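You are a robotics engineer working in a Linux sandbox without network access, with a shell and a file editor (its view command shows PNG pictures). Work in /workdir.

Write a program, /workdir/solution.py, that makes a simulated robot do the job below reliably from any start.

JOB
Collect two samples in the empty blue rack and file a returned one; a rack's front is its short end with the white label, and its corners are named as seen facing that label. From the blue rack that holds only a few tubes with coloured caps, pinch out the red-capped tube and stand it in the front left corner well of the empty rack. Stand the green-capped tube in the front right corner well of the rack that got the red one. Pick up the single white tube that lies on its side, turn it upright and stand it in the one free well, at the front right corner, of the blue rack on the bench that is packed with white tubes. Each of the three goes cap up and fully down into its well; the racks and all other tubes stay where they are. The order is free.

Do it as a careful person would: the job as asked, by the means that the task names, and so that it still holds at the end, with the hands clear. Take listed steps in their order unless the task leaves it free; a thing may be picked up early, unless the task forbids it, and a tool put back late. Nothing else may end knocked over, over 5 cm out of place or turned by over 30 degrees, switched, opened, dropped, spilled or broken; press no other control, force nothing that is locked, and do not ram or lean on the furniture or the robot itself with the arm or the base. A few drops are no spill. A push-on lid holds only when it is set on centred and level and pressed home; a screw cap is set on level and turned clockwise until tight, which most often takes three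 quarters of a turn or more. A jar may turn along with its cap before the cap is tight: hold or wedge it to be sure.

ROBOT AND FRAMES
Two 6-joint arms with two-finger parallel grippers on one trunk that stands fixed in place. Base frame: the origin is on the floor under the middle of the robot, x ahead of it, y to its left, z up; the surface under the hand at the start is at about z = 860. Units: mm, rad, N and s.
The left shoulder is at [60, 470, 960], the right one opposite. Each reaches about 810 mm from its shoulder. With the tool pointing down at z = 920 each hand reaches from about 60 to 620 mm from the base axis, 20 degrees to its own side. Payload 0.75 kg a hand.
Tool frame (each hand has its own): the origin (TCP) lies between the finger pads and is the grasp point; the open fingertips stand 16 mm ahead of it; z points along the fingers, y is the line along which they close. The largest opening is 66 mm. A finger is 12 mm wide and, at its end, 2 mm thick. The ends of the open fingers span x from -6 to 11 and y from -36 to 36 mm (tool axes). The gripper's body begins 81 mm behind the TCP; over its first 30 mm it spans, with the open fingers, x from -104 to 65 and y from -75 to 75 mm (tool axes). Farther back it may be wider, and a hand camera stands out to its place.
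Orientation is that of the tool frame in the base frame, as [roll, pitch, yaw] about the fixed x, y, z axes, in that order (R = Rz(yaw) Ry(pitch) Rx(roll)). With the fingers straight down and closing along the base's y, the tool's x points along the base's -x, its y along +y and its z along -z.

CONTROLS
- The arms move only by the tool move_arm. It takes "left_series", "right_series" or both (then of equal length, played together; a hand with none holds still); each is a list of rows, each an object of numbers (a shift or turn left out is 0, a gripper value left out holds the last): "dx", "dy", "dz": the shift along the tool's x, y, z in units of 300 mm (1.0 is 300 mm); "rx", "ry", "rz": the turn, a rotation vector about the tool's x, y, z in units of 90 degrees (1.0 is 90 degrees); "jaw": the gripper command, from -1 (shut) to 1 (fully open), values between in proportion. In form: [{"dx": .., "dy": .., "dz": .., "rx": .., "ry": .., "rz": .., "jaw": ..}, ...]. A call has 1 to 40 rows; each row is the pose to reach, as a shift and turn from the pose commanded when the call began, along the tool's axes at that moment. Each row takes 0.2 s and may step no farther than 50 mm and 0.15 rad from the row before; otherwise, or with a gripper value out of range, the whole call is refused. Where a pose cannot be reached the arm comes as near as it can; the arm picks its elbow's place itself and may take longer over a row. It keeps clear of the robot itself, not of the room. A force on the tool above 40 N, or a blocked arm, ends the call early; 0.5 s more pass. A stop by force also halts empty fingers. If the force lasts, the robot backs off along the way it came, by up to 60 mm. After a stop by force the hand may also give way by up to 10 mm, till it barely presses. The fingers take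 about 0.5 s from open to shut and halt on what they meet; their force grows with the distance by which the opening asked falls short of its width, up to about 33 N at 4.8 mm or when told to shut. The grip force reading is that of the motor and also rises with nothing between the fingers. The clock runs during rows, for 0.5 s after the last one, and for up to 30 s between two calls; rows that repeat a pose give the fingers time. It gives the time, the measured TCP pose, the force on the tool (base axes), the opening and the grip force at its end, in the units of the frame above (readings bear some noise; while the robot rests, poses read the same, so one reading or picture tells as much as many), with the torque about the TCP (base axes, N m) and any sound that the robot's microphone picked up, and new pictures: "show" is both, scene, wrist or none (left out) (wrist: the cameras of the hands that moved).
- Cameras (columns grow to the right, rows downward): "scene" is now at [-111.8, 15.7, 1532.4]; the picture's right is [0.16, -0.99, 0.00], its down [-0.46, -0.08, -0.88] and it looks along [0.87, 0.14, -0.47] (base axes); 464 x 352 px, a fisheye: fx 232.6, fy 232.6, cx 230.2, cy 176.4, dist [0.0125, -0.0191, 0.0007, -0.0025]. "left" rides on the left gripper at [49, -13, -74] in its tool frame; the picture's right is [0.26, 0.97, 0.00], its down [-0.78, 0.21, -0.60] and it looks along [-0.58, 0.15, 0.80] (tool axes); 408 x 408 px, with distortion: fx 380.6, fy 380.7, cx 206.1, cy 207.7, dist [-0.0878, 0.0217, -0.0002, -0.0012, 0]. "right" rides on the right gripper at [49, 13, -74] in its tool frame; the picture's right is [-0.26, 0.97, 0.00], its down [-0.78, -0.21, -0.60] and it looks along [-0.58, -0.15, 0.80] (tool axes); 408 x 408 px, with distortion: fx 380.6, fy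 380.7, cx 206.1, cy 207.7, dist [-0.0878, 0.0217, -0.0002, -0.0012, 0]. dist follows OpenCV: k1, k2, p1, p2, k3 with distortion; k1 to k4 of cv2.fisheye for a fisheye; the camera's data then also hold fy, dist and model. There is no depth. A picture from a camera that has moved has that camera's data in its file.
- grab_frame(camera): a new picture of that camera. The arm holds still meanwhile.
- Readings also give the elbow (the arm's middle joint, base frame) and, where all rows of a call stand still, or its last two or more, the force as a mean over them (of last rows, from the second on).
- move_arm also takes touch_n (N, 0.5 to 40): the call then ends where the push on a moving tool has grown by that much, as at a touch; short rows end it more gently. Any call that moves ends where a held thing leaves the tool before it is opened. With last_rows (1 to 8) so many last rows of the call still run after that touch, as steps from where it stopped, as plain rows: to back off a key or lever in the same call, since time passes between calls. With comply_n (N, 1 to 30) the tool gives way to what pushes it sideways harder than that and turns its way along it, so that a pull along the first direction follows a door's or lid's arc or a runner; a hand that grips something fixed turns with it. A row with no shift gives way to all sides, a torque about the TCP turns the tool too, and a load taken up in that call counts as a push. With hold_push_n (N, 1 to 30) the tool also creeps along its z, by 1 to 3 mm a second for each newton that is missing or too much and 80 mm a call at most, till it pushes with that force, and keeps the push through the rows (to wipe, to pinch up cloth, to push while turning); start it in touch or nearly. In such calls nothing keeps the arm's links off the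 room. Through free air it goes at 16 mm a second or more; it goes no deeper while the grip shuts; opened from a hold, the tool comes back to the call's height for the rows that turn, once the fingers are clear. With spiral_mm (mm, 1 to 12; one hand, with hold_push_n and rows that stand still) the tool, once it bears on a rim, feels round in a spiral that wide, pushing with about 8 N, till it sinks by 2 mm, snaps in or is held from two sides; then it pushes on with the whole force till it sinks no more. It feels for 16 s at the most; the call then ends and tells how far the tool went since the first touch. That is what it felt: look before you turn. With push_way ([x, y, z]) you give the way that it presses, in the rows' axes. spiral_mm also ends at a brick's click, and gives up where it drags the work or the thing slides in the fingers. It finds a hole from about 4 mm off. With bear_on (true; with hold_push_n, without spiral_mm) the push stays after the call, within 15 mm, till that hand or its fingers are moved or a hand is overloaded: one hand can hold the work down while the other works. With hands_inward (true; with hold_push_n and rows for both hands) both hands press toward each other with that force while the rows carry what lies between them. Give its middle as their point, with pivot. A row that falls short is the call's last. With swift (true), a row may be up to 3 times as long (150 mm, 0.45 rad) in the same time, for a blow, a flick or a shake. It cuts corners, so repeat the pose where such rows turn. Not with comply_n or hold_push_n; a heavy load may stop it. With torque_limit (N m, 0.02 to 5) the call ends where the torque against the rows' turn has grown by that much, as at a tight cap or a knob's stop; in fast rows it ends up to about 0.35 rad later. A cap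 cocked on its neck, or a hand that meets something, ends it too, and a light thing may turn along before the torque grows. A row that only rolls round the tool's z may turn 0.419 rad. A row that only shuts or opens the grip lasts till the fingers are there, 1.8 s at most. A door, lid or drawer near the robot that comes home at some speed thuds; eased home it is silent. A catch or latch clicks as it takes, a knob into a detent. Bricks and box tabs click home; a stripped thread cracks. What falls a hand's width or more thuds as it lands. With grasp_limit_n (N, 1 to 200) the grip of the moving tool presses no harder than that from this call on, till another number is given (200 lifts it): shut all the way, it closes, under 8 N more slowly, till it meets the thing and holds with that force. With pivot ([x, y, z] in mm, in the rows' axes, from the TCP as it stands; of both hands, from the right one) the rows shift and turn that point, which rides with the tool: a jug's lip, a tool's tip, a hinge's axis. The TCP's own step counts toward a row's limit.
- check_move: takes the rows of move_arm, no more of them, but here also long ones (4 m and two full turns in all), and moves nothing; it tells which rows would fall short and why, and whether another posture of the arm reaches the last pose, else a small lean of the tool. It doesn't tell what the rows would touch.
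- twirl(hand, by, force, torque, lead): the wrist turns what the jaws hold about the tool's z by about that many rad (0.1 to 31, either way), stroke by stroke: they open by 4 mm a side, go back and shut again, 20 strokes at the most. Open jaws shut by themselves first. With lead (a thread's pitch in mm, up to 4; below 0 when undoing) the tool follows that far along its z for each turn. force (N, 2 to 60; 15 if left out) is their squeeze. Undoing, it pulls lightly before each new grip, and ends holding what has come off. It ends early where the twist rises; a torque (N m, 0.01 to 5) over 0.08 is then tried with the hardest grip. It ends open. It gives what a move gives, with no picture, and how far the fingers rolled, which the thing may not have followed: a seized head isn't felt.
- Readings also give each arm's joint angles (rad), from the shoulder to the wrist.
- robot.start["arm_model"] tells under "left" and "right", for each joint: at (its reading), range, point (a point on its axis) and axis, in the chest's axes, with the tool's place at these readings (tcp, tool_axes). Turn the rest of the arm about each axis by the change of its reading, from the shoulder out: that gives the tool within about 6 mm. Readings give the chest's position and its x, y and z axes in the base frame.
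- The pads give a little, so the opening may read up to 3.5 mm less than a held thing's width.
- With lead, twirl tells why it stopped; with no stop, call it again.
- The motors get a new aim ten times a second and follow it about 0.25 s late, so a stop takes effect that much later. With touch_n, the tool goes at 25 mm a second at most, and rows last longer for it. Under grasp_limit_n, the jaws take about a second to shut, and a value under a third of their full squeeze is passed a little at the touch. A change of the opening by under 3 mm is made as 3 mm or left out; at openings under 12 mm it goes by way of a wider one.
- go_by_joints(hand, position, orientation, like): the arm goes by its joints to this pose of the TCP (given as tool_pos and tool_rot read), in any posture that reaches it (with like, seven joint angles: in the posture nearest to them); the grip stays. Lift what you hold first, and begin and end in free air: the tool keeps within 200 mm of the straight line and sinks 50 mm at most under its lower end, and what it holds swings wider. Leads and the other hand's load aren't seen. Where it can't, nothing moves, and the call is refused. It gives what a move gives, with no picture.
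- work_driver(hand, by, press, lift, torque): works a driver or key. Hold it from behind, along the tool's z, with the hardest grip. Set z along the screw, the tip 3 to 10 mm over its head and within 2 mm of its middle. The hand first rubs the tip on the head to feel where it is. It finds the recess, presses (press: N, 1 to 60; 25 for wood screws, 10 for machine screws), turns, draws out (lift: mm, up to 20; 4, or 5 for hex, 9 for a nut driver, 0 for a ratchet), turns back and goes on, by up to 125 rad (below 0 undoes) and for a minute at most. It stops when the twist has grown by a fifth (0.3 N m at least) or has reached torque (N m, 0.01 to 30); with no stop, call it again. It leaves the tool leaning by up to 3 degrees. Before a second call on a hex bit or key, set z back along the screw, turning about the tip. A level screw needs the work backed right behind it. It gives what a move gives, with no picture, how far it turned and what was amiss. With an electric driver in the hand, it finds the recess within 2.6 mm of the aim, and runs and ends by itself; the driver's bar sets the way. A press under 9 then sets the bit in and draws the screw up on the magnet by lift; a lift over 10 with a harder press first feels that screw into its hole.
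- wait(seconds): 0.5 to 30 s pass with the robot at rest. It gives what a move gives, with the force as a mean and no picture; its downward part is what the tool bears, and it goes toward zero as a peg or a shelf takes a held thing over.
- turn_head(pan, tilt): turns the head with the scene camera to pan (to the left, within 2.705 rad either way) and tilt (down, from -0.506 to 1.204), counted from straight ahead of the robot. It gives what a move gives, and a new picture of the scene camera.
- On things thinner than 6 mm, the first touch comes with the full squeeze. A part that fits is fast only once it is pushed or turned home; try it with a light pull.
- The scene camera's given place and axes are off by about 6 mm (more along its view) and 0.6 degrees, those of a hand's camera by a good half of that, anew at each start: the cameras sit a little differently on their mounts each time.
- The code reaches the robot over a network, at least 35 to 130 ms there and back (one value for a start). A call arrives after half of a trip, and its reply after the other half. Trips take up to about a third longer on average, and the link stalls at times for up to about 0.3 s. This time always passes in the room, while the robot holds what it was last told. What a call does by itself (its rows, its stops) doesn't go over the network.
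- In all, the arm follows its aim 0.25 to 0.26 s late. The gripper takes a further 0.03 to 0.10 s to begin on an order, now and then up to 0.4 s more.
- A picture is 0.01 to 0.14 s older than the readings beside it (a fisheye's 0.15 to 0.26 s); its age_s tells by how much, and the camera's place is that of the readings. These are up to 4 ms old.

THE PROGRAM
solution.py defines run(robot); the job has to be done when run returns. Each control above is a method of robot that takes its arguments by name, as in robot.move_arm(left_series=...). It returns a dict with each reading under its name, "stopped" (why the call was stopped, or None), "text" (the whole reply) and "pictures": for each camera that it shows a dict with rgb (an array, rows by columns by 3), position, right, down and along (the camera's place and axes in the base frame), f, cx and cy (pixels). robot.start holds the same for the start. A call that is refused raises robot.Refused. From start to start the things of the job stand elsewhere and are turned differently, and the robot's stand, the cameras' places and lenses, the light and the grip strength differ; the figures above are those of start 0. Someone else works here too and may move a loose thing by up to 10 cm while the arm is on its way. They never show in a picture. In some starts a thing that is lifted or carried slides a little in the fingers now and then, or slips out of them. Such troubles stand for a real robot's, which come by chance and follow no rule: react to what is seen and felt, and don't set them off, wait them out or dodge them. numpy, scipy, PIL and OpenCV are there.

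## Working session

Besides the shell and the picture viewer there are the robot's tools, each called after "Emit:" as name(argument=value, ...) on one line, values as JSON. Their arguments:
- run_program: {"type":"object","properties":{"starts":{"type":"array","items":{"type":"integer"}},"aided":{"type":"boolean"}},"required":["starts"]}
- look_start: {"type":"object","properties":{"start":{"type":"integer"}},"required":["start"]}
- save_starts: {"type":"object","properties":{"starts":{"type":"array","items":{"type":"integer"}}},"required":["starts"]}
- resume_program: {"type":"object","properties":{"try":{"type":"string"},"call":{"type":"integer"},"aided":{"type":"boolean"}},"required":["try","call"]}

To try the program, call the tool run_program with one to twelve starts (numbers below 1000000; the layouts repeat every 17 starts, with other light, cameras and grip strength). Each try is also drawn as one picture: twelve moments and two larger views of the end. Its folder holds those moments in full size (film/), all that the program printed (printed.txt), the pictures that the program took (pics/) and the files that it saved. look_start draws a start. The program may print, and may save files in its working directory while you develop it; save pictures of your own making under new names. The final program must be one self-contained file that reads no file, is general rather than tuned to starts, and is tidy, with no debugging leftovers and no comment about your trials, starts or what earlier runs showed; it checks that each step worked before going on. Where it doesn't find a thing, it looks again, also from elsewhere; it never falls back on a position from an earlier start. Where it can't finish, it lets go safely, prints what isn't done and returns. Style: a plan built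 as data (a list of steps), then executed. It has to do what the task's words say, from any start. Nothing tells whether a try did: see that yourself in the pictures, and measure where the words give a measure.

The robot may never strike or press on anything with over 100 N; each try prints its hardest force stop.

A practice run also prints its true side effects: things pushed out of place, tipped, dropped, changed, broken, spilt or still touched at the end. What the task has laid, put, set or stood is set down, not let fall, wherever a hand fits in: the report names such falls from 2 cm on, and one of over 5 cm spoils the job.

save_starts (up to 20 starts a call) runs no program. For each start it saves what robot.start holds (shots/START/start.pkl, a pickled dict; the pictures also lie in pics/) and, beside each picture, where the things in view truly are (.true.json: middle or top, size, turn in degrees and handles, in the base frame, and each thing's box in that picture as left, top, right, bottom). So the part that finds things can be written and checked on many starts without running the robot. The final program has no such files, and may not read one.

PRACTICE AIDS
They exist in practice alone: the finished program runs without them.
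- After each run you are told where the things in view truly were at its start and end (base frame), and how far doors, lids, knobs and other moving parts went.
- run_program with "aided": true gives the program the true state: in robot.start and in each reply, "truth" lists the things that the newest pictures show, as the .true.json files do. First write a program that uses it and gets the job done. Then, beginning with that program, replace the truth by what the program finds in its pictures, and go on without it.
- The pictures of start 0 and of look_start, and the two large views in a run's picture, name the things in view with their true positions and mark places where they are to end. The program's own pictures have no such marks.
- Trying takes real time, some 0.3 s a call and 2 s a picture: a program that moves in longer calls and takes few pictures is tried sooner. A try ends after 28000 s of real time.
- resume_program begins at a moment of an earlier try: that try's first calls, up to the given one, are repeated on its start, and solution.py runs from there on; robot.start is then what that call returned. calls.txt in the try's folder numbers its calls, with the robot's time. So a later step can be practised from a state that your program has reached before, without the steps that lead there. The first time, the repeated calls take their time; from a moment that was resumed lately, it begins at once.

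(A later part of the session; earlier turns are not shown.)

Emit:
run_program(starts=[76,77,78,79,80,81,82,83,84,85,86,87])

```text
start 76: the program ran to its end; ended at 341 s after 214 calls; force stops 0; side effects: none; picture: runs/035_start76/film.png
truly, at the start (base frame, mm): empty rack well a1 top [386.0, 50.0, 862.0], turned -151.0 degrees; green capped tube middle [520.0, -32.0, 881.0], turned -90.0 degrees; empty rack well h1 top [331.0, 20.0, 862.0], turned -151.0 degrees; stray tube middle [410.0, 179.0, 864.0], turned -90.0 degrees; full rack well h1 top [370.0, -202.0, 862.0], turned -90.0 degrees; sample tube middle [370.0, -139.0, 883.0], turned 135.0 degrees; sample tube middle [370.0, -148.0, 883.0], turned 90.0 degrees; sample tube middle [379.0, -139.0, 883.0], turned 180.0 degrees; sample tube middle [379.0, -148.0, 883.0], turned 45.0 degrees; sample tube middle [370.0, -157.0, 883.0], turned 0.0 degrees; sample tube middle [388.0, -139.0, 883.0], turned -90.0 degrees; sample tube middle [379.0, -157.0, 883.0], turned 45.0 degrees; sample tube middle [388.0, -148.0, 883.0], turned -45.0 degrees; sample tube middle [370.0, -166.0, 883.0], turned 135.0 degrees; sample tube middle [397.0, -139.0, 883.0], turned 180.0 degrees; sample tube middle [388.0, -157.0, 883.0], turned 0.0 degrees
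truly, at the end (base frame, mm): red capped tube middle [386.0, 51.0, 881.0], turned -128.0 degrees; empty rack well a1 top [386.0, 51.0, 862.0], turned -152.0 degrees; green capped tube middle [331.0, 21.0, 881.0], turned -119.0 degrees; empty rack well h1 top [331.0, 21.0, 862.0], turned -152.0 degrees; stray tube middle [371.0, -202.0, 883.0], turned 156.0 degrees; full rack well h1 top [371.0, -202.0, 862.0], turned -90.0 degrees; sample tube middle [380.0, -202.0, 883.0], turned -45.0 degrees; sample tube middle [371.0, -193.0, 883.0], turned 0.0 degrees; sample tube middle [389.0, -202.0, 883.0], turned -90.0 degrees; sample tube middle [380.0, -193.0, 883.0], turned -180.0 degrees; sample tube middle [398.0, -202.0, 883.0], turned 0.0 degrees; sample tube middle [371.0, -184.0, 883.0], turned -180.0 degrees; sample tube middle [389.0, -193.0, 883.0], turned -45.0 degrees; sample tube middle [407.0, -202.0, 883.0], turned -45.0 degrees; sample tube middle [380.0, -184.0, 883.0], turned 135.0 degrees; sample tube middle [398.0, -193.0, 883.0], turned 0.0 degrees
truly, parts that move: clear key slides from 0 (shut) to 2 (open) mm: -0 at the start, -0 to -0 on the way, -0 at the end; covers drawer slides from 0 (shut) to 380 (open) mm: 0 at the start, 0 to 0 on the way, 0 at the end; scanner hood turns from 0 (shut) to 100 (open) degrees: -0 at the start, -0 to -0 on the way, -0 at the end; picker guard slides from 0 (shut) to 300 (open) mm: 0 at the start, 0 to 0 on the way, 0 at the end
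All three tubes stand in their wells.

start 77: the program ran to its end; ended at 383 s after 242 calls; force stops 0; side effects: none; picture: runs/035_start77/film.png
truly, at the start (base frame, mm): empty rack well a1 top [335.0, 66.0, 862.0], turned -77.0 degrees; green capped tube middle [521.0, 18.0, 881.0], turned -90.0 degrees; empty rack well h1 top [349.0, 5.0, 862.0], turned -77.0 degrees; stray tube middle [410.0, 229.0, 864.0], turned -90.0 degrees; full rack well h1 top [370.0, -152.0, 862.0], turned -90.0 degrees; sample tube middle [370.0, -89.0, 883.0], turned 135.0 degrees; sample tube middle [370.0, -98.0, 883.0], turned 90.0 degrees; sample tube middle [370.0, -107.0, 883.0], turned 0.0 degrees; sample tube middle [379.0, -89.0, 883.0], turned 180.0 degrees; sample tube middle [370.0, -116.0, 883.0], turned 135.0 degrees; sample tube middle [379.0, -98.0, 883.0], turned 45.0 degrees; sample tube middle [370.0, -125.0, 883.0], turned 0.0 degrees; sample tube middle [379.0, -107.0, 883.0], turned 45.0 degrees; sample tube middle [379.0, -116.0, 883.0], turned 135.0 degrees; sample tube middle [388.0, -89.0, 883.0], turned -90.0 degrees; sample tube middle [370.0, -134.0, 883.0], turned 180.0 degrees
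truly, at the end (base frame, mm): red capped tube middle [335.0, 66.0, 881.0], turned -77.0 degrees; empty rack well a1 top [335.0, 66.0, 862.0], turned -76.0 degrees; green capped tube middle [350.0, 5.0, 881.0], turned -30.0 degrees; empty rack well h1 top [350.0, 5.0, 862.0], turned -76.0 degrees; stray tube middle [371.0, -151.0, 883.0], turned 178.0 degrees; full rack well h1 top [371.0, -151.0, 862.0], turned -90.0 degrees; sample tube middle [379.0, -151.0, 883.0], turned -45.0 degrees; sample tube middle [389.0, -151.0, 883.0], turned -90.0 degrees; sample tube middle [371.0, -142.0, 883.0], turned 0.0 degrees; sample tube middle [398.0, -151.0, 883.0], turned 0.0 degrees; sample tube middle [380.0, -142.0, 883.0], turned 180.0 degrees; sample tube middle [407.0, -151.0, 883.0], turned -45.0 degrees; sample tube middle [389.0, -142.0, 883.0], turned -45.0 degrees; sample tube middle [371.0, -133.0, 883.0], turned 180.0 degrees; sample tube middle [416.0, -151.0, 883.0], turned 180.0 degrees; sample tube middle [398.0, -142.0, 883.0], turned 0.0 degrees
truly, parts that move: clear key slides from 0 (shut) to 2 (open) mm: -0 at the start, -0 to -0 on the way, -0 at the end; scan key slides from 0 (shut) to 2 (open) mm: -0 at the start, -0 to -0 on the way, -0 at the end; scanner hood turns from 0 (shut) to 100 (open) degrees: -0 at the start, -0 to -0 on the way, -0 at the end; covers drawer slides from 0 (shut) to 380 (open) mm: 0 at the start, 0 to 0 on the way, 0 at the end; picker guard slides from 0 (shut) to 300 (open) mm: 0 at the start, 0 to 0 on the way, 0 at the end
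The white tube: the tube landed on the well's rim.
All three tubes stand in their wells.

start 78: the program ran to its end; ended at 369 s after 236 calls; force stops 0; side effects: none; picture: runs/035_start78/film.png
truly, at the start (base frame, mm): red capped tube middle [470.0, 32.0, 881.0], turned -90.0 degrees; empty rack well a1 top [336.0, -36.0, 862.0], turned 53.0 degrees; green capped tube middle [470.0, -31.0, 881.0], turned -90.0 degrees; empty rack well h1 top [374.0, 14.0, 862.0], turned 53.0 degrees; stray tube middle [360.0, 179.0, 864.0], turned -90.0 degrees; full rack well h1 top [320.0, -201.0, 862.0], turned -90.0 degrees; sample tube middle [321.0, -139.0, 883.0], turned 135.0 degrees; sample tube middle [321.0, -148.0, 883.0], turned 90.0 degrees; sample tube middle [320.0, -157.0, 883.0], turned 0.0 degrees; sample tube middle [330.0, -138.0, 883.0], turned 180.0 degrees; sample tube middle [329.0, -148.0, 883.0], turned 45.0 degrees; sample tube middle [321.0, -166.0, 883.0], turned 135.0 degrees; sample tube middle [329.0, -157.0, 883.0], turned 45.0 degrees; sample tube middle [338.0, -138.0, 883.0], turned -90.0 degrees; sample tube middle [320.0, -175.0, 883.0], turned 0.0 degrees; sample tube middle [338.0, -147.0, 883.0], turned -45.0 degrees
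truly, at the end (base frame, mm): red capped tube middle [337.0, -36.0, 881.0], turned -96.0 degrees; empty rack well a1 top [337.0, -36.0, 862.0], turned 53.0 degrees; green capped tube middle [375.0, 14.0, 881.0], turned -42.0 degrees; empty rack well h1 top [375.0, 14.0, 862.0], turned 53.0 degrees; full rack well h1 top [320.0, -202.0, 862.0], turned -90.0 degrees; sample tube middle [356.0, -202.0, 883.0], turned -45.0 degrees; sample tube middle [365.0, -202.0, 883.0], turned -180.0 degrees; sample tube middle [374.0, -202.0, 883.0], turned 90.0 degrees; sample tube middle [356.0, -193.0, 883.0], turned -90.0 degrees; sample tube middle [365.0, -193.0, 883.0], turned -45.0 degrees; sample tube middle [383.0, -202.0, 883.0], turned 90.0 degrees; sample tube middle [347.0, -184.0, 883.0], turned -90.0 degrees; sample tube middle [374.0, -193.0, 883.0], turned 0.0 degrees; sample tube middle [392.0, -202.0, 883.0], turned 0.0 degrees; sample tube middle [356.0, -184.0, 883.0], turned -90.0 degrees; sample tube middle [383.0, -193.0, 883.0], turned 135.0 degrees
truly, parts that move: scan key slides from 0 (shut) to 2 (open) mm: -0 at the start, -0 to -0 on the way, -0 at the end; clear key slides from 0 (shut) to 2 (open) mm: -0 at the start, -0 to -0 on the way, -0 at the end; scanner hood turns from 0 (shut) to 100 (open) degrees: -0 at the start, -0 to -0 on the way, -0 at the end; covers drawer slides from 0 (shut) to 380 (open) mm: 0 at the start, 0 to 0 on the way, 0 at the end; picker guard slides from 0 (shut) to 300 (open) mm: 0 at the start, 0 to 0 on the way, 0 at the end
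The white tube: the lying tube is not where it was.
All three tubes stand in their wells.

start 79: the program ran to its end; ended at 366 s after 225 calls; force stops 0; side effects: none; picture: runs/035_start79/film.png
truly, at the start (base frame, mm): red capped tube middle [520.0, 82.0, 881.0], turned -90.0 degrees; empty rack well a1 top [422.0, 10.0, 862.0], turned 68.0 degrees; green capped tube middle [520.0, 19.0, 881.0], turned -90.0 degrees; empty rack well h1 top [446.0, 69.0, 862.0], turned 68.0 degrees; stray tube middle [410.0, 229.0, 864.0], turned -90.0 degrees; full rack well h1 top [370.0, -151.0, 862.0], turned -90.0 degrees; sample tube middle [371.0, -98.0, 883.0], turned 90.0 degrees; sample tube middle [371.0, -89.0, 883.0], turned 135.0 degrees; sample tube middle [370.0, -107.0, 883.0], turned 0.0 degrees; sample tube middle [371.0, -116.0, 883.0], turned 135.0 degrees; sample tube middle [370.0, -125.0, 883.0], turned 0.0 degrees; sample tube middle [371.0, -133.0, 883.0], turned 180.0 degrees; sample tube middle [379.0, -98.0, 883.0], turned 45.0 degrees; sample tube middle [380.0, -88.0, 883.0], turned 180.0 degrees; sample tube middle [379.0, -107.0, 883.0], turned 45.0 degrees; sample tube middle [380.0, -116.0, 883.0], turned 135.0 degrees
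truly, at the end (base frame, mm): red capped tube middle [423.0, 10.0, 881.0], turned -110.0 degrees; empty rack well a1 top [423.0, 10.0, 862.0], turned 68.0 degrees; green capped tube middle [446.0, 69.0, 881.0], turned -141.0 degrees; empty rack well h1 top [446.0, 69.0, 862.0], turned 68.0 degrees; full rack well h1 top [370.0, -151.0, 862.0], turned -90.0 degrees; sample tube middle [451.0, -152.0, 883.0], turned 90.0 degrees; sample tube middle [442.0, -143.0, 883.0], turned 90.0 degrees; sample tube middle [460.0, -151.0, 883.0], turned -135.0 degrees; sample tube middle [451.0, -143.0, 883.0], turned 45.0 degrees; sample tube middle [442.0, -133.0, 883.0], turned -135.0 degrees; sample tube middle [469.0, -151.0, 883.0], turned -45.0 degrees; sample tube middle [460.0, -142.0, 883.0], turned -45.0 degrees; sample tube middle [433.0, -124.0, 883.0], turned -135.0 degrees; sample tube middle [451.0, -133.0, 883.0], turned -45.0 degrees; sample tube middle [469.0, -142.0, 883.0], turned -180.0 degrees; sample tube middle [442.0, -124.0, 883.0], turned -135.0 degrees
truly, parts that move: clear key slides from 0 (shut) to 2 (open) mm: -0 at the start, -0 to -0 on the way, -0 at the end; scan key slides from 0 (shut) to 2 (open) mm: -0 at the start, -0 to -0 on the way, -0 at the end; scanner hood turns from 0 (shut) to 100 (open) degrees: -0 at the start, -0 to -0 on the way, -0 at the end; covers drawer slides from 0 (shut) to 380 (open) mm: 0 at the start, 0 to 0 on the way, 0 at the end; picker guard slides from 0 (shut) to 300 (open) mm: 0 at the start, 0 to 0 on the way, 0 at the end
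All three tubes stand in their wells.

start 80: the program ran to its end; ended at 349 s after 218 calls; force stops 0; side effects: none; picture: runs/035_start80/film.png
truly, at the start (base frame, mm): red capped tube middle [470.0, -18.0, 881.0], turned -90.0 degrees; empty rack well a1 top [313.0, -92.0, 862.0], turned 34.0 degrees; empty rack well h1 top [365.0, -56.0, 862.0], turned 34.0 degrees; stray tube middle [360.0, 129.0, 864.0], turned -90.0 degrees; full rack well h1 top [320.0, -251.0, 862.0], turned -90.0 degrees; sample tube middle [366.0, -216.0, 883.0], turned 90.0 degrees; sample tube middle [366.0, -206.0, 883.0], turned -135.0 degrees; sample tube middle [375.0, -215.0, 883.0], turned -135.0 degrees; sample tube middle [375.0, -206.0, 883.0], turned 180.0 degrees; sample tube middle [357.0, -215.0, 883.0], turned -135.0 degrees; sample tube middle [365.0, -224.0, 883.0], turned -45.0 degrees; sample tube middle [356.0, -206.0, 883.0], turned -45.0 degrees; sample tube middle [375.0, -225.0, 883.0], turned 90.0 degrees; sample tube middle [356.0, -225.0, 883.0], turned 0.0 degrees; sample tube middle [365.0, -197.0, 883.0], turned -90.0 degrees; sample tube middle [383.0, -216.0, 883.0], turned 0.0 degrees
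truly, at the end (base frame, mm): red capped tube middle [311.0, -90.0, 881.0], turned -41.0 degrees; empty rack well a1 top [311.0, -90.0, 862.0], turned 34.0 degrees; green capped tube middle [363.0, -55.0, 881.0], turned -10.0 degrees; empty rack well h1 top [364.0, -55.0, 862.0], turned 34.0 degrees; stray tube middle [321.0, -252.0, 883.0], turned 130.0 degrees; full rack well h1 top [320.0, -252.0, 862.0], turned -90.0 degrees; sample tube middle [329.0, -252.0, 883.0], turned -45.0 degrees; sample tube middle [338.0, -252.0, 883.0], turned -90.0 degrees; sample tube middle [347.0, -252.0, 883.0], turned 0.0 degrees; sample tube middle [320.0, -243.0, 883.0], turned 0.0 degrees; sample tube middle [329.0, -243.0, 883.0], turned -180.0 degrees; sample tube middle [356.0, -252.0, 883.0], turned -45.0 degrees; sample tube middle [338.0, -243.0, 883.0], turned -45.0 degrees; sample tube middle [365.0, -252.0, 883.0], turned -180.0 degrees; sample tube middle [347.0, -243.0, 883.0], turned 0.0 degrees; sample tube middle [320.0, -234.0, 883.0], turned -180.0 degrees
truly, parts that move: scan key slides from 0 (shut) to 2 (open) mm: -0 at the start, -0 to -0 on the way, -0 at the end; covers drawer slides from 0 (shut) to 380 (open) mm: 0 at the start, 0 to 0 on the way, 0 at the end; scanner hood turns from 0 (shut) to 100 (open) degrees: -0 at the start, -0 to -0 on the way, -0 at the end; clear key slides from 0 (shut) to 2 (open) mm: -0 at the start, -0 to -0 on the way, -0 at the end
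All three tubes stand in their wells.

start 81: the program ran to its end; ended at 361 s after 226 calls; force stops 0; side effects: none; picture: runs/035_start81/film.png
truly, at the start (base frame, mm): empty rack well a1 top [265.0, -17.0, 862.0], turned -73.0 degrees; empty rack well h1 top [284.0, -78.0, 862.0], turned -73.0 degrees; full rack well h1 top [320.0, -252.0, 862.0], turned -90.0 degrees; sample tube middle [320.0, -198.0, 883.0], turned 90.0 degrees; sample tube middle [320.0, -207.0, 883.0], turned 0.0 degrees; sample tube middle [320.0, -189.0, 883.0], turned 135.0 degrees; sample tube middle [320.0, -216.0, 883.0], turned 135.0 degrees; sample tube middle [320.0, -225.0, 883.0], turned 0.0 degrees; sample tube middle [329.0, -198.0, 883.0], turned 45.0 degrees; sample tube middle [329.0, -207.0, 883.0], turned 45.0 degrees; sample tube middle [329.0, -189.0, 883.0], turned 180.0 degrees; sample tube middle [329.0, -216.0, 883.0], turned 135.0 degrees; sample tube middle [320.0, -234.0, 883.0], turned 180.0 degrees; sample tube middle [329.0, -225.0, 883.0], turned 135.0 degrees; sample tube middle [338.0, -198.0, 883.0], turned -45.0 degrees; sample tube middle [338.0, -207.0, 883.0], turned 0.0 degrees
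truly, at the end (base frame, mm): empty rack well a1 top [266.0, -17.0, 862.0], turned -73.0 degrees; green capped tube middle [285.0, -77.0, 881.0], turned -73.0 degrees; empty rack well h1 top [284.0, -77.0, 862.0], turned -73.0 degrees; stray tube middle [321.0, -252.0, 883.0], turned -90.0 degrees; full rack well h1 top [321.0, -252.0, 862.0], turned -90.0 degrees; sample tube middle [330.0, -252.0, 883.0], turned -45.0 degrees; sample tube middle [339.0, -252.0, 883.0], turned -90.0 degrees; sample tube middle [321.0, -243.0, 883.0], turned 0.0 degrees; sample tube middle [348.0, -252.0, 883.0], turned 0.0 degrees; sample tube middle [330.0, -243.0, 883.0], turned -180.0 degrees; sample tube middle [339.0, -243.0, 883.0], turned -45.0 degrees; sample tube middle [357.0, -252.0, 883.0], turned -45.0 degrees; sample tube middle [321.0, -234.0, 883.0], turned -180.0 degrees; sample tube middle [348.0, -243.0, 883.0], turned 0.0 degrees; sample tube middle [330.0, -234.0, 883.0], turned 135.0 degrees; sample tube middle [366.0, -252.0, 883.0], turned -180.0 degrees
truly, parts that move: scanner hood turns from 0 (shut) to 100 (open) degrees: -0 at the start, -0 to -0 on the way, -0 at the end; scan key slides from 0 (shut) to 2 (open) mm: -0 at the start, -0 to -0 on the way, -0 at the end; covers drawer slides from 0 (shut) to 380 (open) mm: 0 at the start, 0 to 0 on the way, 0 at the end; clear key slides from 0 (shut) to 2 (open) mm: -0 at the start, -0 to -0 on the way, -0 at the end
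All three tubes stand in their wells.

start 82: the program ran to its end; ended at 357 s after 237 calls; force stops 0; side effects: none; picture: runs/035_start82/film.png
truly, at the start (base frame, mm): red capped tube middle [520.0, 32.0, 881.0], turned -90.0 degrees; empty rack well a1 top [415.0, 66.0, 862.0], turned -165.0 degrees; green capped tube middle [520.0, -31.0, 881.0], turned -90.0 degrees; empty rack well h1 top [355.0, 49.0, 862.0], turned -165.0 degrees; stray tube middle [410.0, 179.0, 864.0], turned -90.0 degrees; full rack well h1 top [370.0, -201.0, 862.0], turned -90.0 degrees; sample tube middle [371.0, -139.0, 883.0], turned 135.0 degrees; sample tube middle [371.0, -148.0, 883.0], turned 90.0 degrees; sample tube middle [370.0, -157.0, 883.0], turned 0.0 degrees; sample tube middle [380.0, -138.0, 883.0], turned 180.0 degrees; sample tube middle [371.0, -166.0, 883.0], turned 135.0 degrees; sample tube middle [379.0, -148.0, 883.0], turned 45.0 degrees; sample tube middle [379.0, -157.0, 883.0], turned 45.0 degrees; sample tube middle [370.0, -175.0, 883.0], turned 0.0 degrees; sample tube middle [388.0, -138.0, 883.0], turned -90.0 degrees; sample tube middle [380.0, -166.0, 883.0], turned 135.0 degrees
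truly, at the end (base frame, mm): red capped tube middle [416.0, 65.0, 881.0], turned -140.0 degrees; empty rack well a1 top [415.0, 65.0, 862.0], turned -165.0 degrees; green capped tube middle [355.0, 48.0, 881.0], turned -111.0 degrees; empty rack well h1 top [355.0, 48.0, 862.0], turned -165.0 degrees; full rack well h1 top [371.0, -205.0, 862.0], turned -89.0 degrees; sample tube middle [407.0, -204.0, 883.0], turned -44.0 degrees; sample tube middle [416.0, -204.0, 883.0], turned -179.0 degrees; sample tube middle [407.0, -195.0, 883.0], turned -89.0 degrees; sample tube middle [397.0, -186.0, 883.0], turned -89.0 degrees; sample tube middle [425.0, -203.0, 883.0], turned 91.0 degrees; sample tube middle [416.0, -195.0, 883.0], turned -44.0 degrees; sample tube middle [406.0, -186.0, 883.0], turned -89.0 degrees; sample tube middle [434.0, -203.0, 883.0], turned 91.0 degrees; sample tube middle [425.0, -194.0, 883.0], turned 1.0 degrees; sample tube middle [397.0, -177.0, 883.0], turned -179.0 degrees; sample tube middle [415.0, -186.0, 883.0], turned 91.0 degrees
truly, parts that move: clear key slides from 0 (shut) to 2 (open) mm: -0 at the start, -0 to -0 on the way, -0 at the end; scan key slides from 0 (shut) to 2 (open) mm: -0 at the start, -0 to -0 on the way, -0 at the end; scanner hood turns from 0 (shut) to 100 (open) degrees: -0 at the start, -0 to -0 on the way, -0 at the end; covers drawer slides from 0 (shut) to 380 (open) mm: 0 at the start, 0 to 0 on the way, 0 at the end; picker guard slides from 0 (shut) to 300 (open) mm: 0 at the start, 0 to 0 on the way, 0 at the end
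The white tube: the tube landed on the well's rim.
All three tubes stand in their wells.

start 83: the program ran to its end; ended at 420 s after 274 calls; force stops 0; side effects: none; picture: runs/035_start83/film.png
truly, at the start (base frame, mm): empty rack well a1 top [444.0, -27.0, 862.0], turned 97.0 degrees; green capped tube middle [520.0, -31.0, 881.0], turned -90.0 degrees; empty rack well h1 top [436.0, 35.0, 862.0], turned 97.0 degrees; stray tube middle [410.0, 179.0, 864.0], turned -90.0 degrees; full rack well h1 top [370.0, -201.0, 862.0], turned -90.0 degrees; sample tube middle [371.0, -139.0, 883.0], turned 135.0 degrees; sample tube middle [371.0, -148.0, 883.0], turned 90.0 degrees; sample tube middle [370.0, -157.0, 883.0], turned 0.0 degrees; sample tube middle [380.0, -138.0, 883.0], turned 180.0 degrees; sample tube middle [379.0, -148.0, 883.0], turned 45.0 degrees; sample tube middle [371.0, -166.0, 883.0], turned 135.0 degrees; sample tube middle [379.0, -157.0, 883.0], turned 45.0 degrees; sample tube middle [370.0, -175.0, 883.0], turned 0.0 degrees; sample tube middle [388.0, -138.0, 883.0], turned -90.0 degrees; sample tube middle [380.0, -166.0, 883.0], turned 135.0 degrees; sample tube middle [388.0, -147.0, 883.0], turned -45.0 degrees
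truly, at the end (base frame, mm): red capped tube middle [444.0, -28.0, 881.0], turned -102.0 degrees; empty rack well a1 top [444.0, -28.0, 862.0], turned 97.0 degrees; green capped tube middle [436.0, 34.0, 881.0], turned -60.0 degrees; empty rack well h1 top [436.0, 34.0, 862.0], turned 97.0 degrees; full rack well h1 top [370.0, -204.0, 862.0], turned -89.0 degrees; sample tube middle [433.0, -203.0, 883.0], turned 91.0 degrees; sample tube middle [442.0, -203.0, 883.0], turned 1.0 degrees; sample tube middle [433.0, -194.0, 883.0], turned 136.0 degrees; sample tube middle [424.0, -185.0, 883.0], turned 1.0 degrees; sample tube middle [451.0, -203.0, 883.0], turned 91.0 degrees; sample tube middle [442.0, -194.0, 883.0], turned 91.0 degrees; sample tube middle [433.0, -185.0, 883.0], turned 46.0 degrees; sample tube middle [424.0, -176.0, 883.0], turned 91.0 degrees; sample tube middle [415.0, -167.0, 883.0], turned 91.0 degrees; sample tube middle [460.0, -202.0, 883.0], turned -134.0 degrees; sample tube middle [451.0, -194.0, 883.0], turned 46.0 degrees
truly, parts that move: scan key slides from 0 (shut) to 2 (open) mm: -0 at the start, -0 to -0 on the way, -0 at the end; clear key slides from 0 (shut) to 2 (open) mm: -0 at the start, -0 to -0 on the way, -0 at the end; scanner hood turns from 0 (shut) to 100 (open) degrees: -0 at the start, -0 to -0 on the way, -0 at the end; covers drawer slides from 0 (shut) to 380 (open) mm: 0 at the start, 0 to 0 on the way, 0 at the end
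The white tube: the lying tube is not where it was.
The white tube: the tube landed on the well's rim.
The white tube: the tube landed on the well's rim.
All three tubes stand in their wells.

start 84: the program ran to its end; ended at 333 s after 214 calls; force stops 0; side effects: none; picture: runs/035_start84/film.png
truly, at the start (base frame, mm): red capped tube middle [470.0, 32.0, 881.0], turned -90.0 degrees; empty rack well a1 top [386.0, -30.0, 862.0], turned 78.0 degrees; empty rack well h1 top [399.0, 31.0, 862.0], turned 78.0 degrees; stray tube middle [360.0, 179.0, 864.0], turned -90.0 degrees; full rack well h1 top [320.0, -201.0, 862.0], turned -90.0 degrees; sample tube middle [321.0, -148.0, 883.0], turned 90.0 degrees; sample tube middle [329.0, -148.0, 883.0], turned 45.0 degrees; sample tube middle [320.0, -157.0, 883.0], turned 0.0 degrees; sample tube middle [329.0, -157.0, 883.0], turned 45.0 degrees; sample tube middle [321.0, -139.0, 883.0], turned 135.0 degrees; sample tube middle [330.0, -138.0, 883.0], turned 180.0 degrees; sample tube middle [338.0, -147.0, 883.0], turned -45.0 degrees; sample tube middle [338.0, -157.0, 883.0], turned 0.0 degrees; sample tube middle [338.0, -138.0, 883.0], turned -90.0 degrees; sample tube middle [321.0, -166.0, 883.0], turned 135.0 degrees; sample tube middle [330.0, -166.0, 883.0], turned 135.0 degrees
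truly, at the end (base frame, mm): red capped tube middle [386.0, -31.0, 881.0], turned -118.0 degrees; empty rack well a1 top [386.0, -31.0, 862.0], turned 78.0 degrees; green capped tube middle [399.0, 31.0, 881.0], turned -61.0 degrees; empty rack well h1 top [399.0, 31.0, 862.0], turned 78.0 degrees; full rack well h1 top [320.0, -201.0, 862.0], turned -90.0 degrees; sample tube middle [392.0, -201.0, 883.0], turned 0.0 degrees; sample tube middle [401.0, -201.0, 883.0], turned 90.0 degrees; sample tube middle [392.0, -192.0, 883.0], turned 90.0 degrees; sample tube middle [410.0, -201.0, 883.0], turned -135.0 degrees; sample tube middle [383.0, -183.0, 883.0], turned 45.0 degrees; sample tube middle [401.0, -192.0, 883.0], turned 45.0 degrees; sample tube middle [419.0, -201.0, 883.0], turned -45.0 degrees; sample tube middle [392.0, -183.0, 883.0], turned -135.0 degrees; sample tube middle [374.0, -174.0, 883.0], turned 90.0 degrees; sample tube middle [410.0, -192.0, 883.0], turned -45.0 degrees; sample tube middle [383.0, -174.0, 883.0], turned -135.0 degrees
truly, parts that move: scan key slides from 0 (shut) to 2 (open) mm: -0 at the start, -0 to -0 on the way, -0 at the end; scanner hood turns from 0 (shut) to 100 (open) degrees: -0 at the start, -0 to -0 on the way, -0 at the end; covers drawer slides from 0 (shut) to 380 (open) mm: 0 at the start, 0 to 0 on the way, 0 at the end; picker guard slides from 0 (shut) to 300 (open) mm: 0 at the start, 0 to 0 on the way, 0 at the end; tube count dial turns from 0 (shut) to 150 (open) degrees: 0 at the start, 0 to 0 on the way, 0 at the end; clear key slides from 0 (shut) to 2 (open) mm: -0 at the start, -0 to -0 on the way, -0 at the end
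All three tubes stand in their wells.

start 85: the program ran to its end; ended at 355 s after 215 calls; force stops 0; side effects: none; picture: runs/035_start85/film.png
truly, at the start (base frame, mm): red capped tube middle [521.0, 31.0, 881.0], turned -90.0 degrees; empty rack well a1 top [410.0, 57.0, 862.0], turned 170.0 degrees; green capped tube middle [520.0, -32.0, 881.0], turned -90.0 degrees; empty rack well h1 top [348.0, 68.0, 862.0], turned 170.0 degrees; stray tube middle [410.0, 179.0, 864.0], turned -90.0 degrees; full rack well h1 top [370.0, -202.0, 862.0], turned -90.0 degrees; sample tube middle [370.0, -139.0, 883.0], turned 135.0 degrees; sample tube middle [370.0, -148.0, 883.0], turned 90.0 degrees; sample tube middle [379.0, -139.0, 883.0], turned 180.0 degrees; sample tube middle [370.0, -157.0, 883.0], turned 0.0 degrees; sample tube middle [379.0, -148.0, 883.0], turned 45.0 degrees; sample tube middle [388.0, -139.0, 883.0], turned -90.0 degrees; sample tube middle [370.0, -166.0, 883.0], turned 135.0 degrees; sample tube middle [379.0, -157.0, 883.0], turned 45.0 degrees; sample tube middle [388.0, -148.0, 883.0], turned -45.0 degrees; sample tube middle [370.0, -175.0, 883.0], turned 0.0 degrees
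truly, at the end (base frame, mm): red capped tube middle [410.0, 57.0, 881.0], turned -158.0 degrees; empty rack well a1 top [410.0, 57.0, 862.0], turned 170.0 degrees; green capped tube middle [348.0, 68.0, 881.0], turned -91.0 degrees; empty rack well h1 top [348.0, 68.0, 862.0], turned 170.0 degrees; full rack well h1 top [371.0, -202.0, 862.0], turned -90.0 degrees; sample tube middle [389.0, -202.0, 883.0], turned -90.0 degrees; sample tube middle [380.0, -193.0, 883.0], turned -180.0 degrees; sample tube middle [398.0, -202.0, 883.0], turned 0.0 degrees; sample tube middle [389.0, -193.0, 883.0], turned -45.0 degrees; sample tube middle [407.0, -202.0, 883.0], turned -45.0 degrees; sample tube middle [380.0, -184.0, 883.0], turned 135.0 degrees; sample tube middle [398.0, -193.0, 883.0], turned 0.0 degrees; sample tube middle [416.0, -202.0, 883.0], turned -180.0 degrees; sample tube middle [389.0, -184.0, 883.0], turned -180.0 degrees; sample tube middle [371.0, -175.0, 883.0], turned 0.0 degrees; sample tube middle [407.0, -193.0, 883.0], turned -90.0 degrees
truly, parts that move: scan key slides from 0 (shut) to 2 (open) mm: -0 at the start, -0 to -0 on the way, -0 at the end; clear key slides from 0 (shut) to 2 (open) mm: -0 at the start, -0 to -0 on the way, -0 at the end; scanner hood turns from 0 (shut) to 100 (open) degrees: -0 at the start, -0 to -0 on the way, -0 at the end; covers drawer slides from 0 (shut) to 380 (open) mm: 0 at the start, 0 to 0 on the way, 0 at the end; picker guard slides from 0 (shut) to 300 (open) mm: 0 at the start, 0 to 0 on the way, 0 at the end
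All three tubes stand in their wells.

start 86: the program ran to its end; ended at 342 s after 214 calls; force stops 0; side effects: none; picture: runs/035_start86/film.png
truly, at the start (base frame, mm): empty rack well a1 top [365.0, 35.0, 862.0], turned 153.0 degrees; empty rack well h1 top [309.0, 64.0, 862.0], turned 153.0 degrees; stray tube middle [360.0, 179.0, 864.0], turned -90.0 degrees; full rack well h1 top [320.0, -201.0, 862.0], turned -90.0 degrees; sample tube middle [330.0, -138.0, 883.0], turned 180.0 degrees; sample tube middle [338.0, -138.0, 883.0], turned -90.0 degrees; sample tube middle [321.0, -139.0, 883.0], turned 135.0 degrees; sample tube middle [329.0, -148.0, 883.0], turned 45.0 degrees; sample tube middle [338.0, -147.0, 883.0], turned -45.0 degrees; sample tube middle [348.0, -138.0, 883.0], turned 180.0 degrees; sample tube middle [321.0, -148.0, 883.0], turned 90.0 degrees; sample tube middle [347.0, -147.0, 883.0], turned -90.0 degrees; sample tube middle [329.0, -157.0, 883.0], turned 45.0 degrees; sample tube middle [338.0, -157.0, 883.0], turned 0.0 degrees; sample tube middle [320.0, -157.0, 883.0], turned 0.0 degrees; sample tube middle [356.0, -139.0, 883.0], turned 45.0 degrees
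truly, at the end (base frame, mm): red capped tube middle [364.0, 35.0, 881.0], turned -168.0 degrees; empty rack well a1 top [364.0, 35.0, 862.0], turned 152.0 degrees; green capped tube middle [308.0, 64.0, 881.0], turned -94.0 degrees; empty rack well h1 top [309.0, 64.0, 862.0], turned 152.0 degrees; stray tube middle [320.0, -202.0, 883.0], turned 135.0 degrees; full rack well h1 top [320.0, -201.0, 862.0], turned -90.0 degrees; sample tube middle [329.0, -201.0, 883.0], turned -45.0 degrees; sample tube middle [338.0, -201.0, 883.0], turned -90.0 degrees; sample tube middle [347.0, -201.0, 883.0], turned 0.0 degrees; sample tube middle [320.0, -192.0, 883.0], turned 0.0 degrees; sample tube middle [356.0, -201.0, 883.0], turned -45.0 degrees; sample tube middle [329.0, -192.0, 883.0], turned 180.0 degrees; sample tube middle [338.0, -192.0, 883.0], turned -45.0 degrees; sample tube middle [365.0, -201.0, 883.0], turned 180.0 degrees; sample tube middle [347.0, -192.0, 883.0], turned 0.0 degrees; sample tube middle [374.0, -201.0, 883.0], turned 90.0 degrees
truly, parts that move: scan key slides from 0 (shut) to 2 (open) mm: -0 at the start, -0 to -0 on the way, -0 at the end; scanner hood turns from 0 (shut) to 100 (open) degrees: -0 at the start, -0 to -0 on the way, -0 at the end; covers drawer slides from 0 (shut) to 380 (open) mm: 0 at the start, 0 to 0 on the way, 0 at the end; picker guard slides from 0 (shut) to 300 (open) mm: 0 at the start, 0 to 0 on the way, 0 at the end; clear key slides from 0 (shut) to 2 (open) mm: -0 at the start, -0 to -0 on the way, -0 at the end
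All three tubes stand in their wells.

start 87: the program ran to its end; ended at 369 s after 227 calls; force stops 0; side effects: none; picture: runs/035_start87/film.png
truly, at the start (base frame, mm): red capped tube middle [471.0, 31.0, 881.0], turned -90.0 degrees; empty rack well a1 top [396.0, 5.0, 862.0], turned 113.0 degrees; green capped tube middle [470.0, -32.0, 881.0], turned -90.0 degrees; empty rack well h1 top [371.0, 63.0, 862.0], turned 113.0 degrees; stray tube middle [360.0, 179.0, 864.0], turned -90.0 degrees; full rack well h1 top [320.0, -202.0, 862.0], turned -90.0 degrees; sample tube middle [320.0, -139.0, 883.0], turned 135.0 degrees; sample tube middle [320.0, -148.0, 883.0], turned 90.0 degrees; sample tube middle [320.0, -157.0, 883.0], turned 0.0 degrees; sample tube middle [329.0, -139.0, 883.0], turned 180.0 degrees; sample tube middle [329.0, -148.0, 883.0], turned 45.0 degrees; sample tube middle [320.0, -166.0, 883.0], turned 135.0 degrees; sample tube middle [329.0, -157.0, 883.0], turned 45.0 degrees; sample tube middle [338.0, -139.0, 883.0], turned -90.0 degrees; sample tube middle [338.0, -148.0, 883.0], turned -45.0 degrees; sample tube middle [320.0, -175.0, 883.0], turned 0.0 degrees
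truly, at the end (base frame, mm): red capped tube middle [395.0, 5.0, 881.0], turned -139.0 degrees; empty rack well a1 top [395.0, 5.0, 862.0], turned 113.0 degrees; green capped tube middle [370.0, 62.0, 881.0], turned -70.0 degrees; empty rack well h1 top [370.0, 63.0, 862.0], turned 113.0 degrees; full rack well h1 top [320.0, -202.0, 862.0], turned -90.0 degrees; sample tube middle [392.0, -202.0, 883.0], turned 0.0 degrees; sample tube middle [383.0, -193.0, 883.0], turned 135.0 degrees; sample tube middle [401.0, -202.0, 883.0], turned 90.0 degrees; sample tube middle [374.0, -184.0, 883.0], turned 0.0 degrees; sample tube middle [392.0, -193.0, 883.0], turned 90.0 degrees; sample tube middle [410.0, -202.0, 883.0], turned -135.0 degrees; sample tube middle [383.0, -184.0, 883.0], turned 45.0 degrees; sample tube middle [401.0, -193.0, 883.0], turned 45.0 degrees; sample tube middle [419.0, -202.0, 883.0], turned -45.0 degrees; sample tube middle [392.0, -184.0, 883.0], turned -135.0 degrees; sample tube middle [374.0, -175.0, 883.0], turned 90.0 degrees
truly, parts that move: scan key slides from 0 (shut) to 2 (open) mm: -0 at the start, -0 to -0 on the way, -0 at the end; clear key slides from 0 (shut) to 2 (open) mm: -0 at the start, -0 to -0 on the way, -0 at the end; scanner hood turns from 0 (shut) to 100 (open) degrees: -0 at the start, -0 to -0 on the way, -0 at the end; covers drawer slides from 0 (shut) to 380 (open) mm: 0 at the start, 0 to 0 on the way, 0 at the end; picker guard slides from 0 (shut) to 300 (open) mm: 0 at the start, 0 to 0 on the way, 0 at the end
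All three tubes stand in their wells.
```

```bash
cd /workdir; cat dev/endpics.py; python3 dev/endpics.py 035; cmp solution.py dev/final_035.py && echo same
```

```text
# usage: endpics.py RUN  -> for each start: crop of the packed rack's last look and of the empty rack's last look
import sys,glob,cv2,numpy as np
sys.path.insert(0,'/workdir/dev'); from mont import mont
ims=[];lab=[]
for d in sorted(glob.glob(f'/workdir/runs/{sys.argv[1]}_start*'),key=lambda d:int(d.split('start')[-1])):
    fs=sorted([f for f in glob.glob(d+'/pics/*.png') if 'scene' not in f],key=lambda f:int(f.split('/')[-1].split('_')[0]))
    for f in (fs[-3],fs[-1]):
        a=cv2.imread(f)[::-1,::-1]; a=(255*(a/255.)**0.8).astype(np.uint8)
        ims.append(a[70:390,30:378]); lab.append(d.split('start')[-1]+' '+f.split('/')[-1][:-4])
mont(ims,'/workdir/dev/m.png',6,0.85,lab)
same
```

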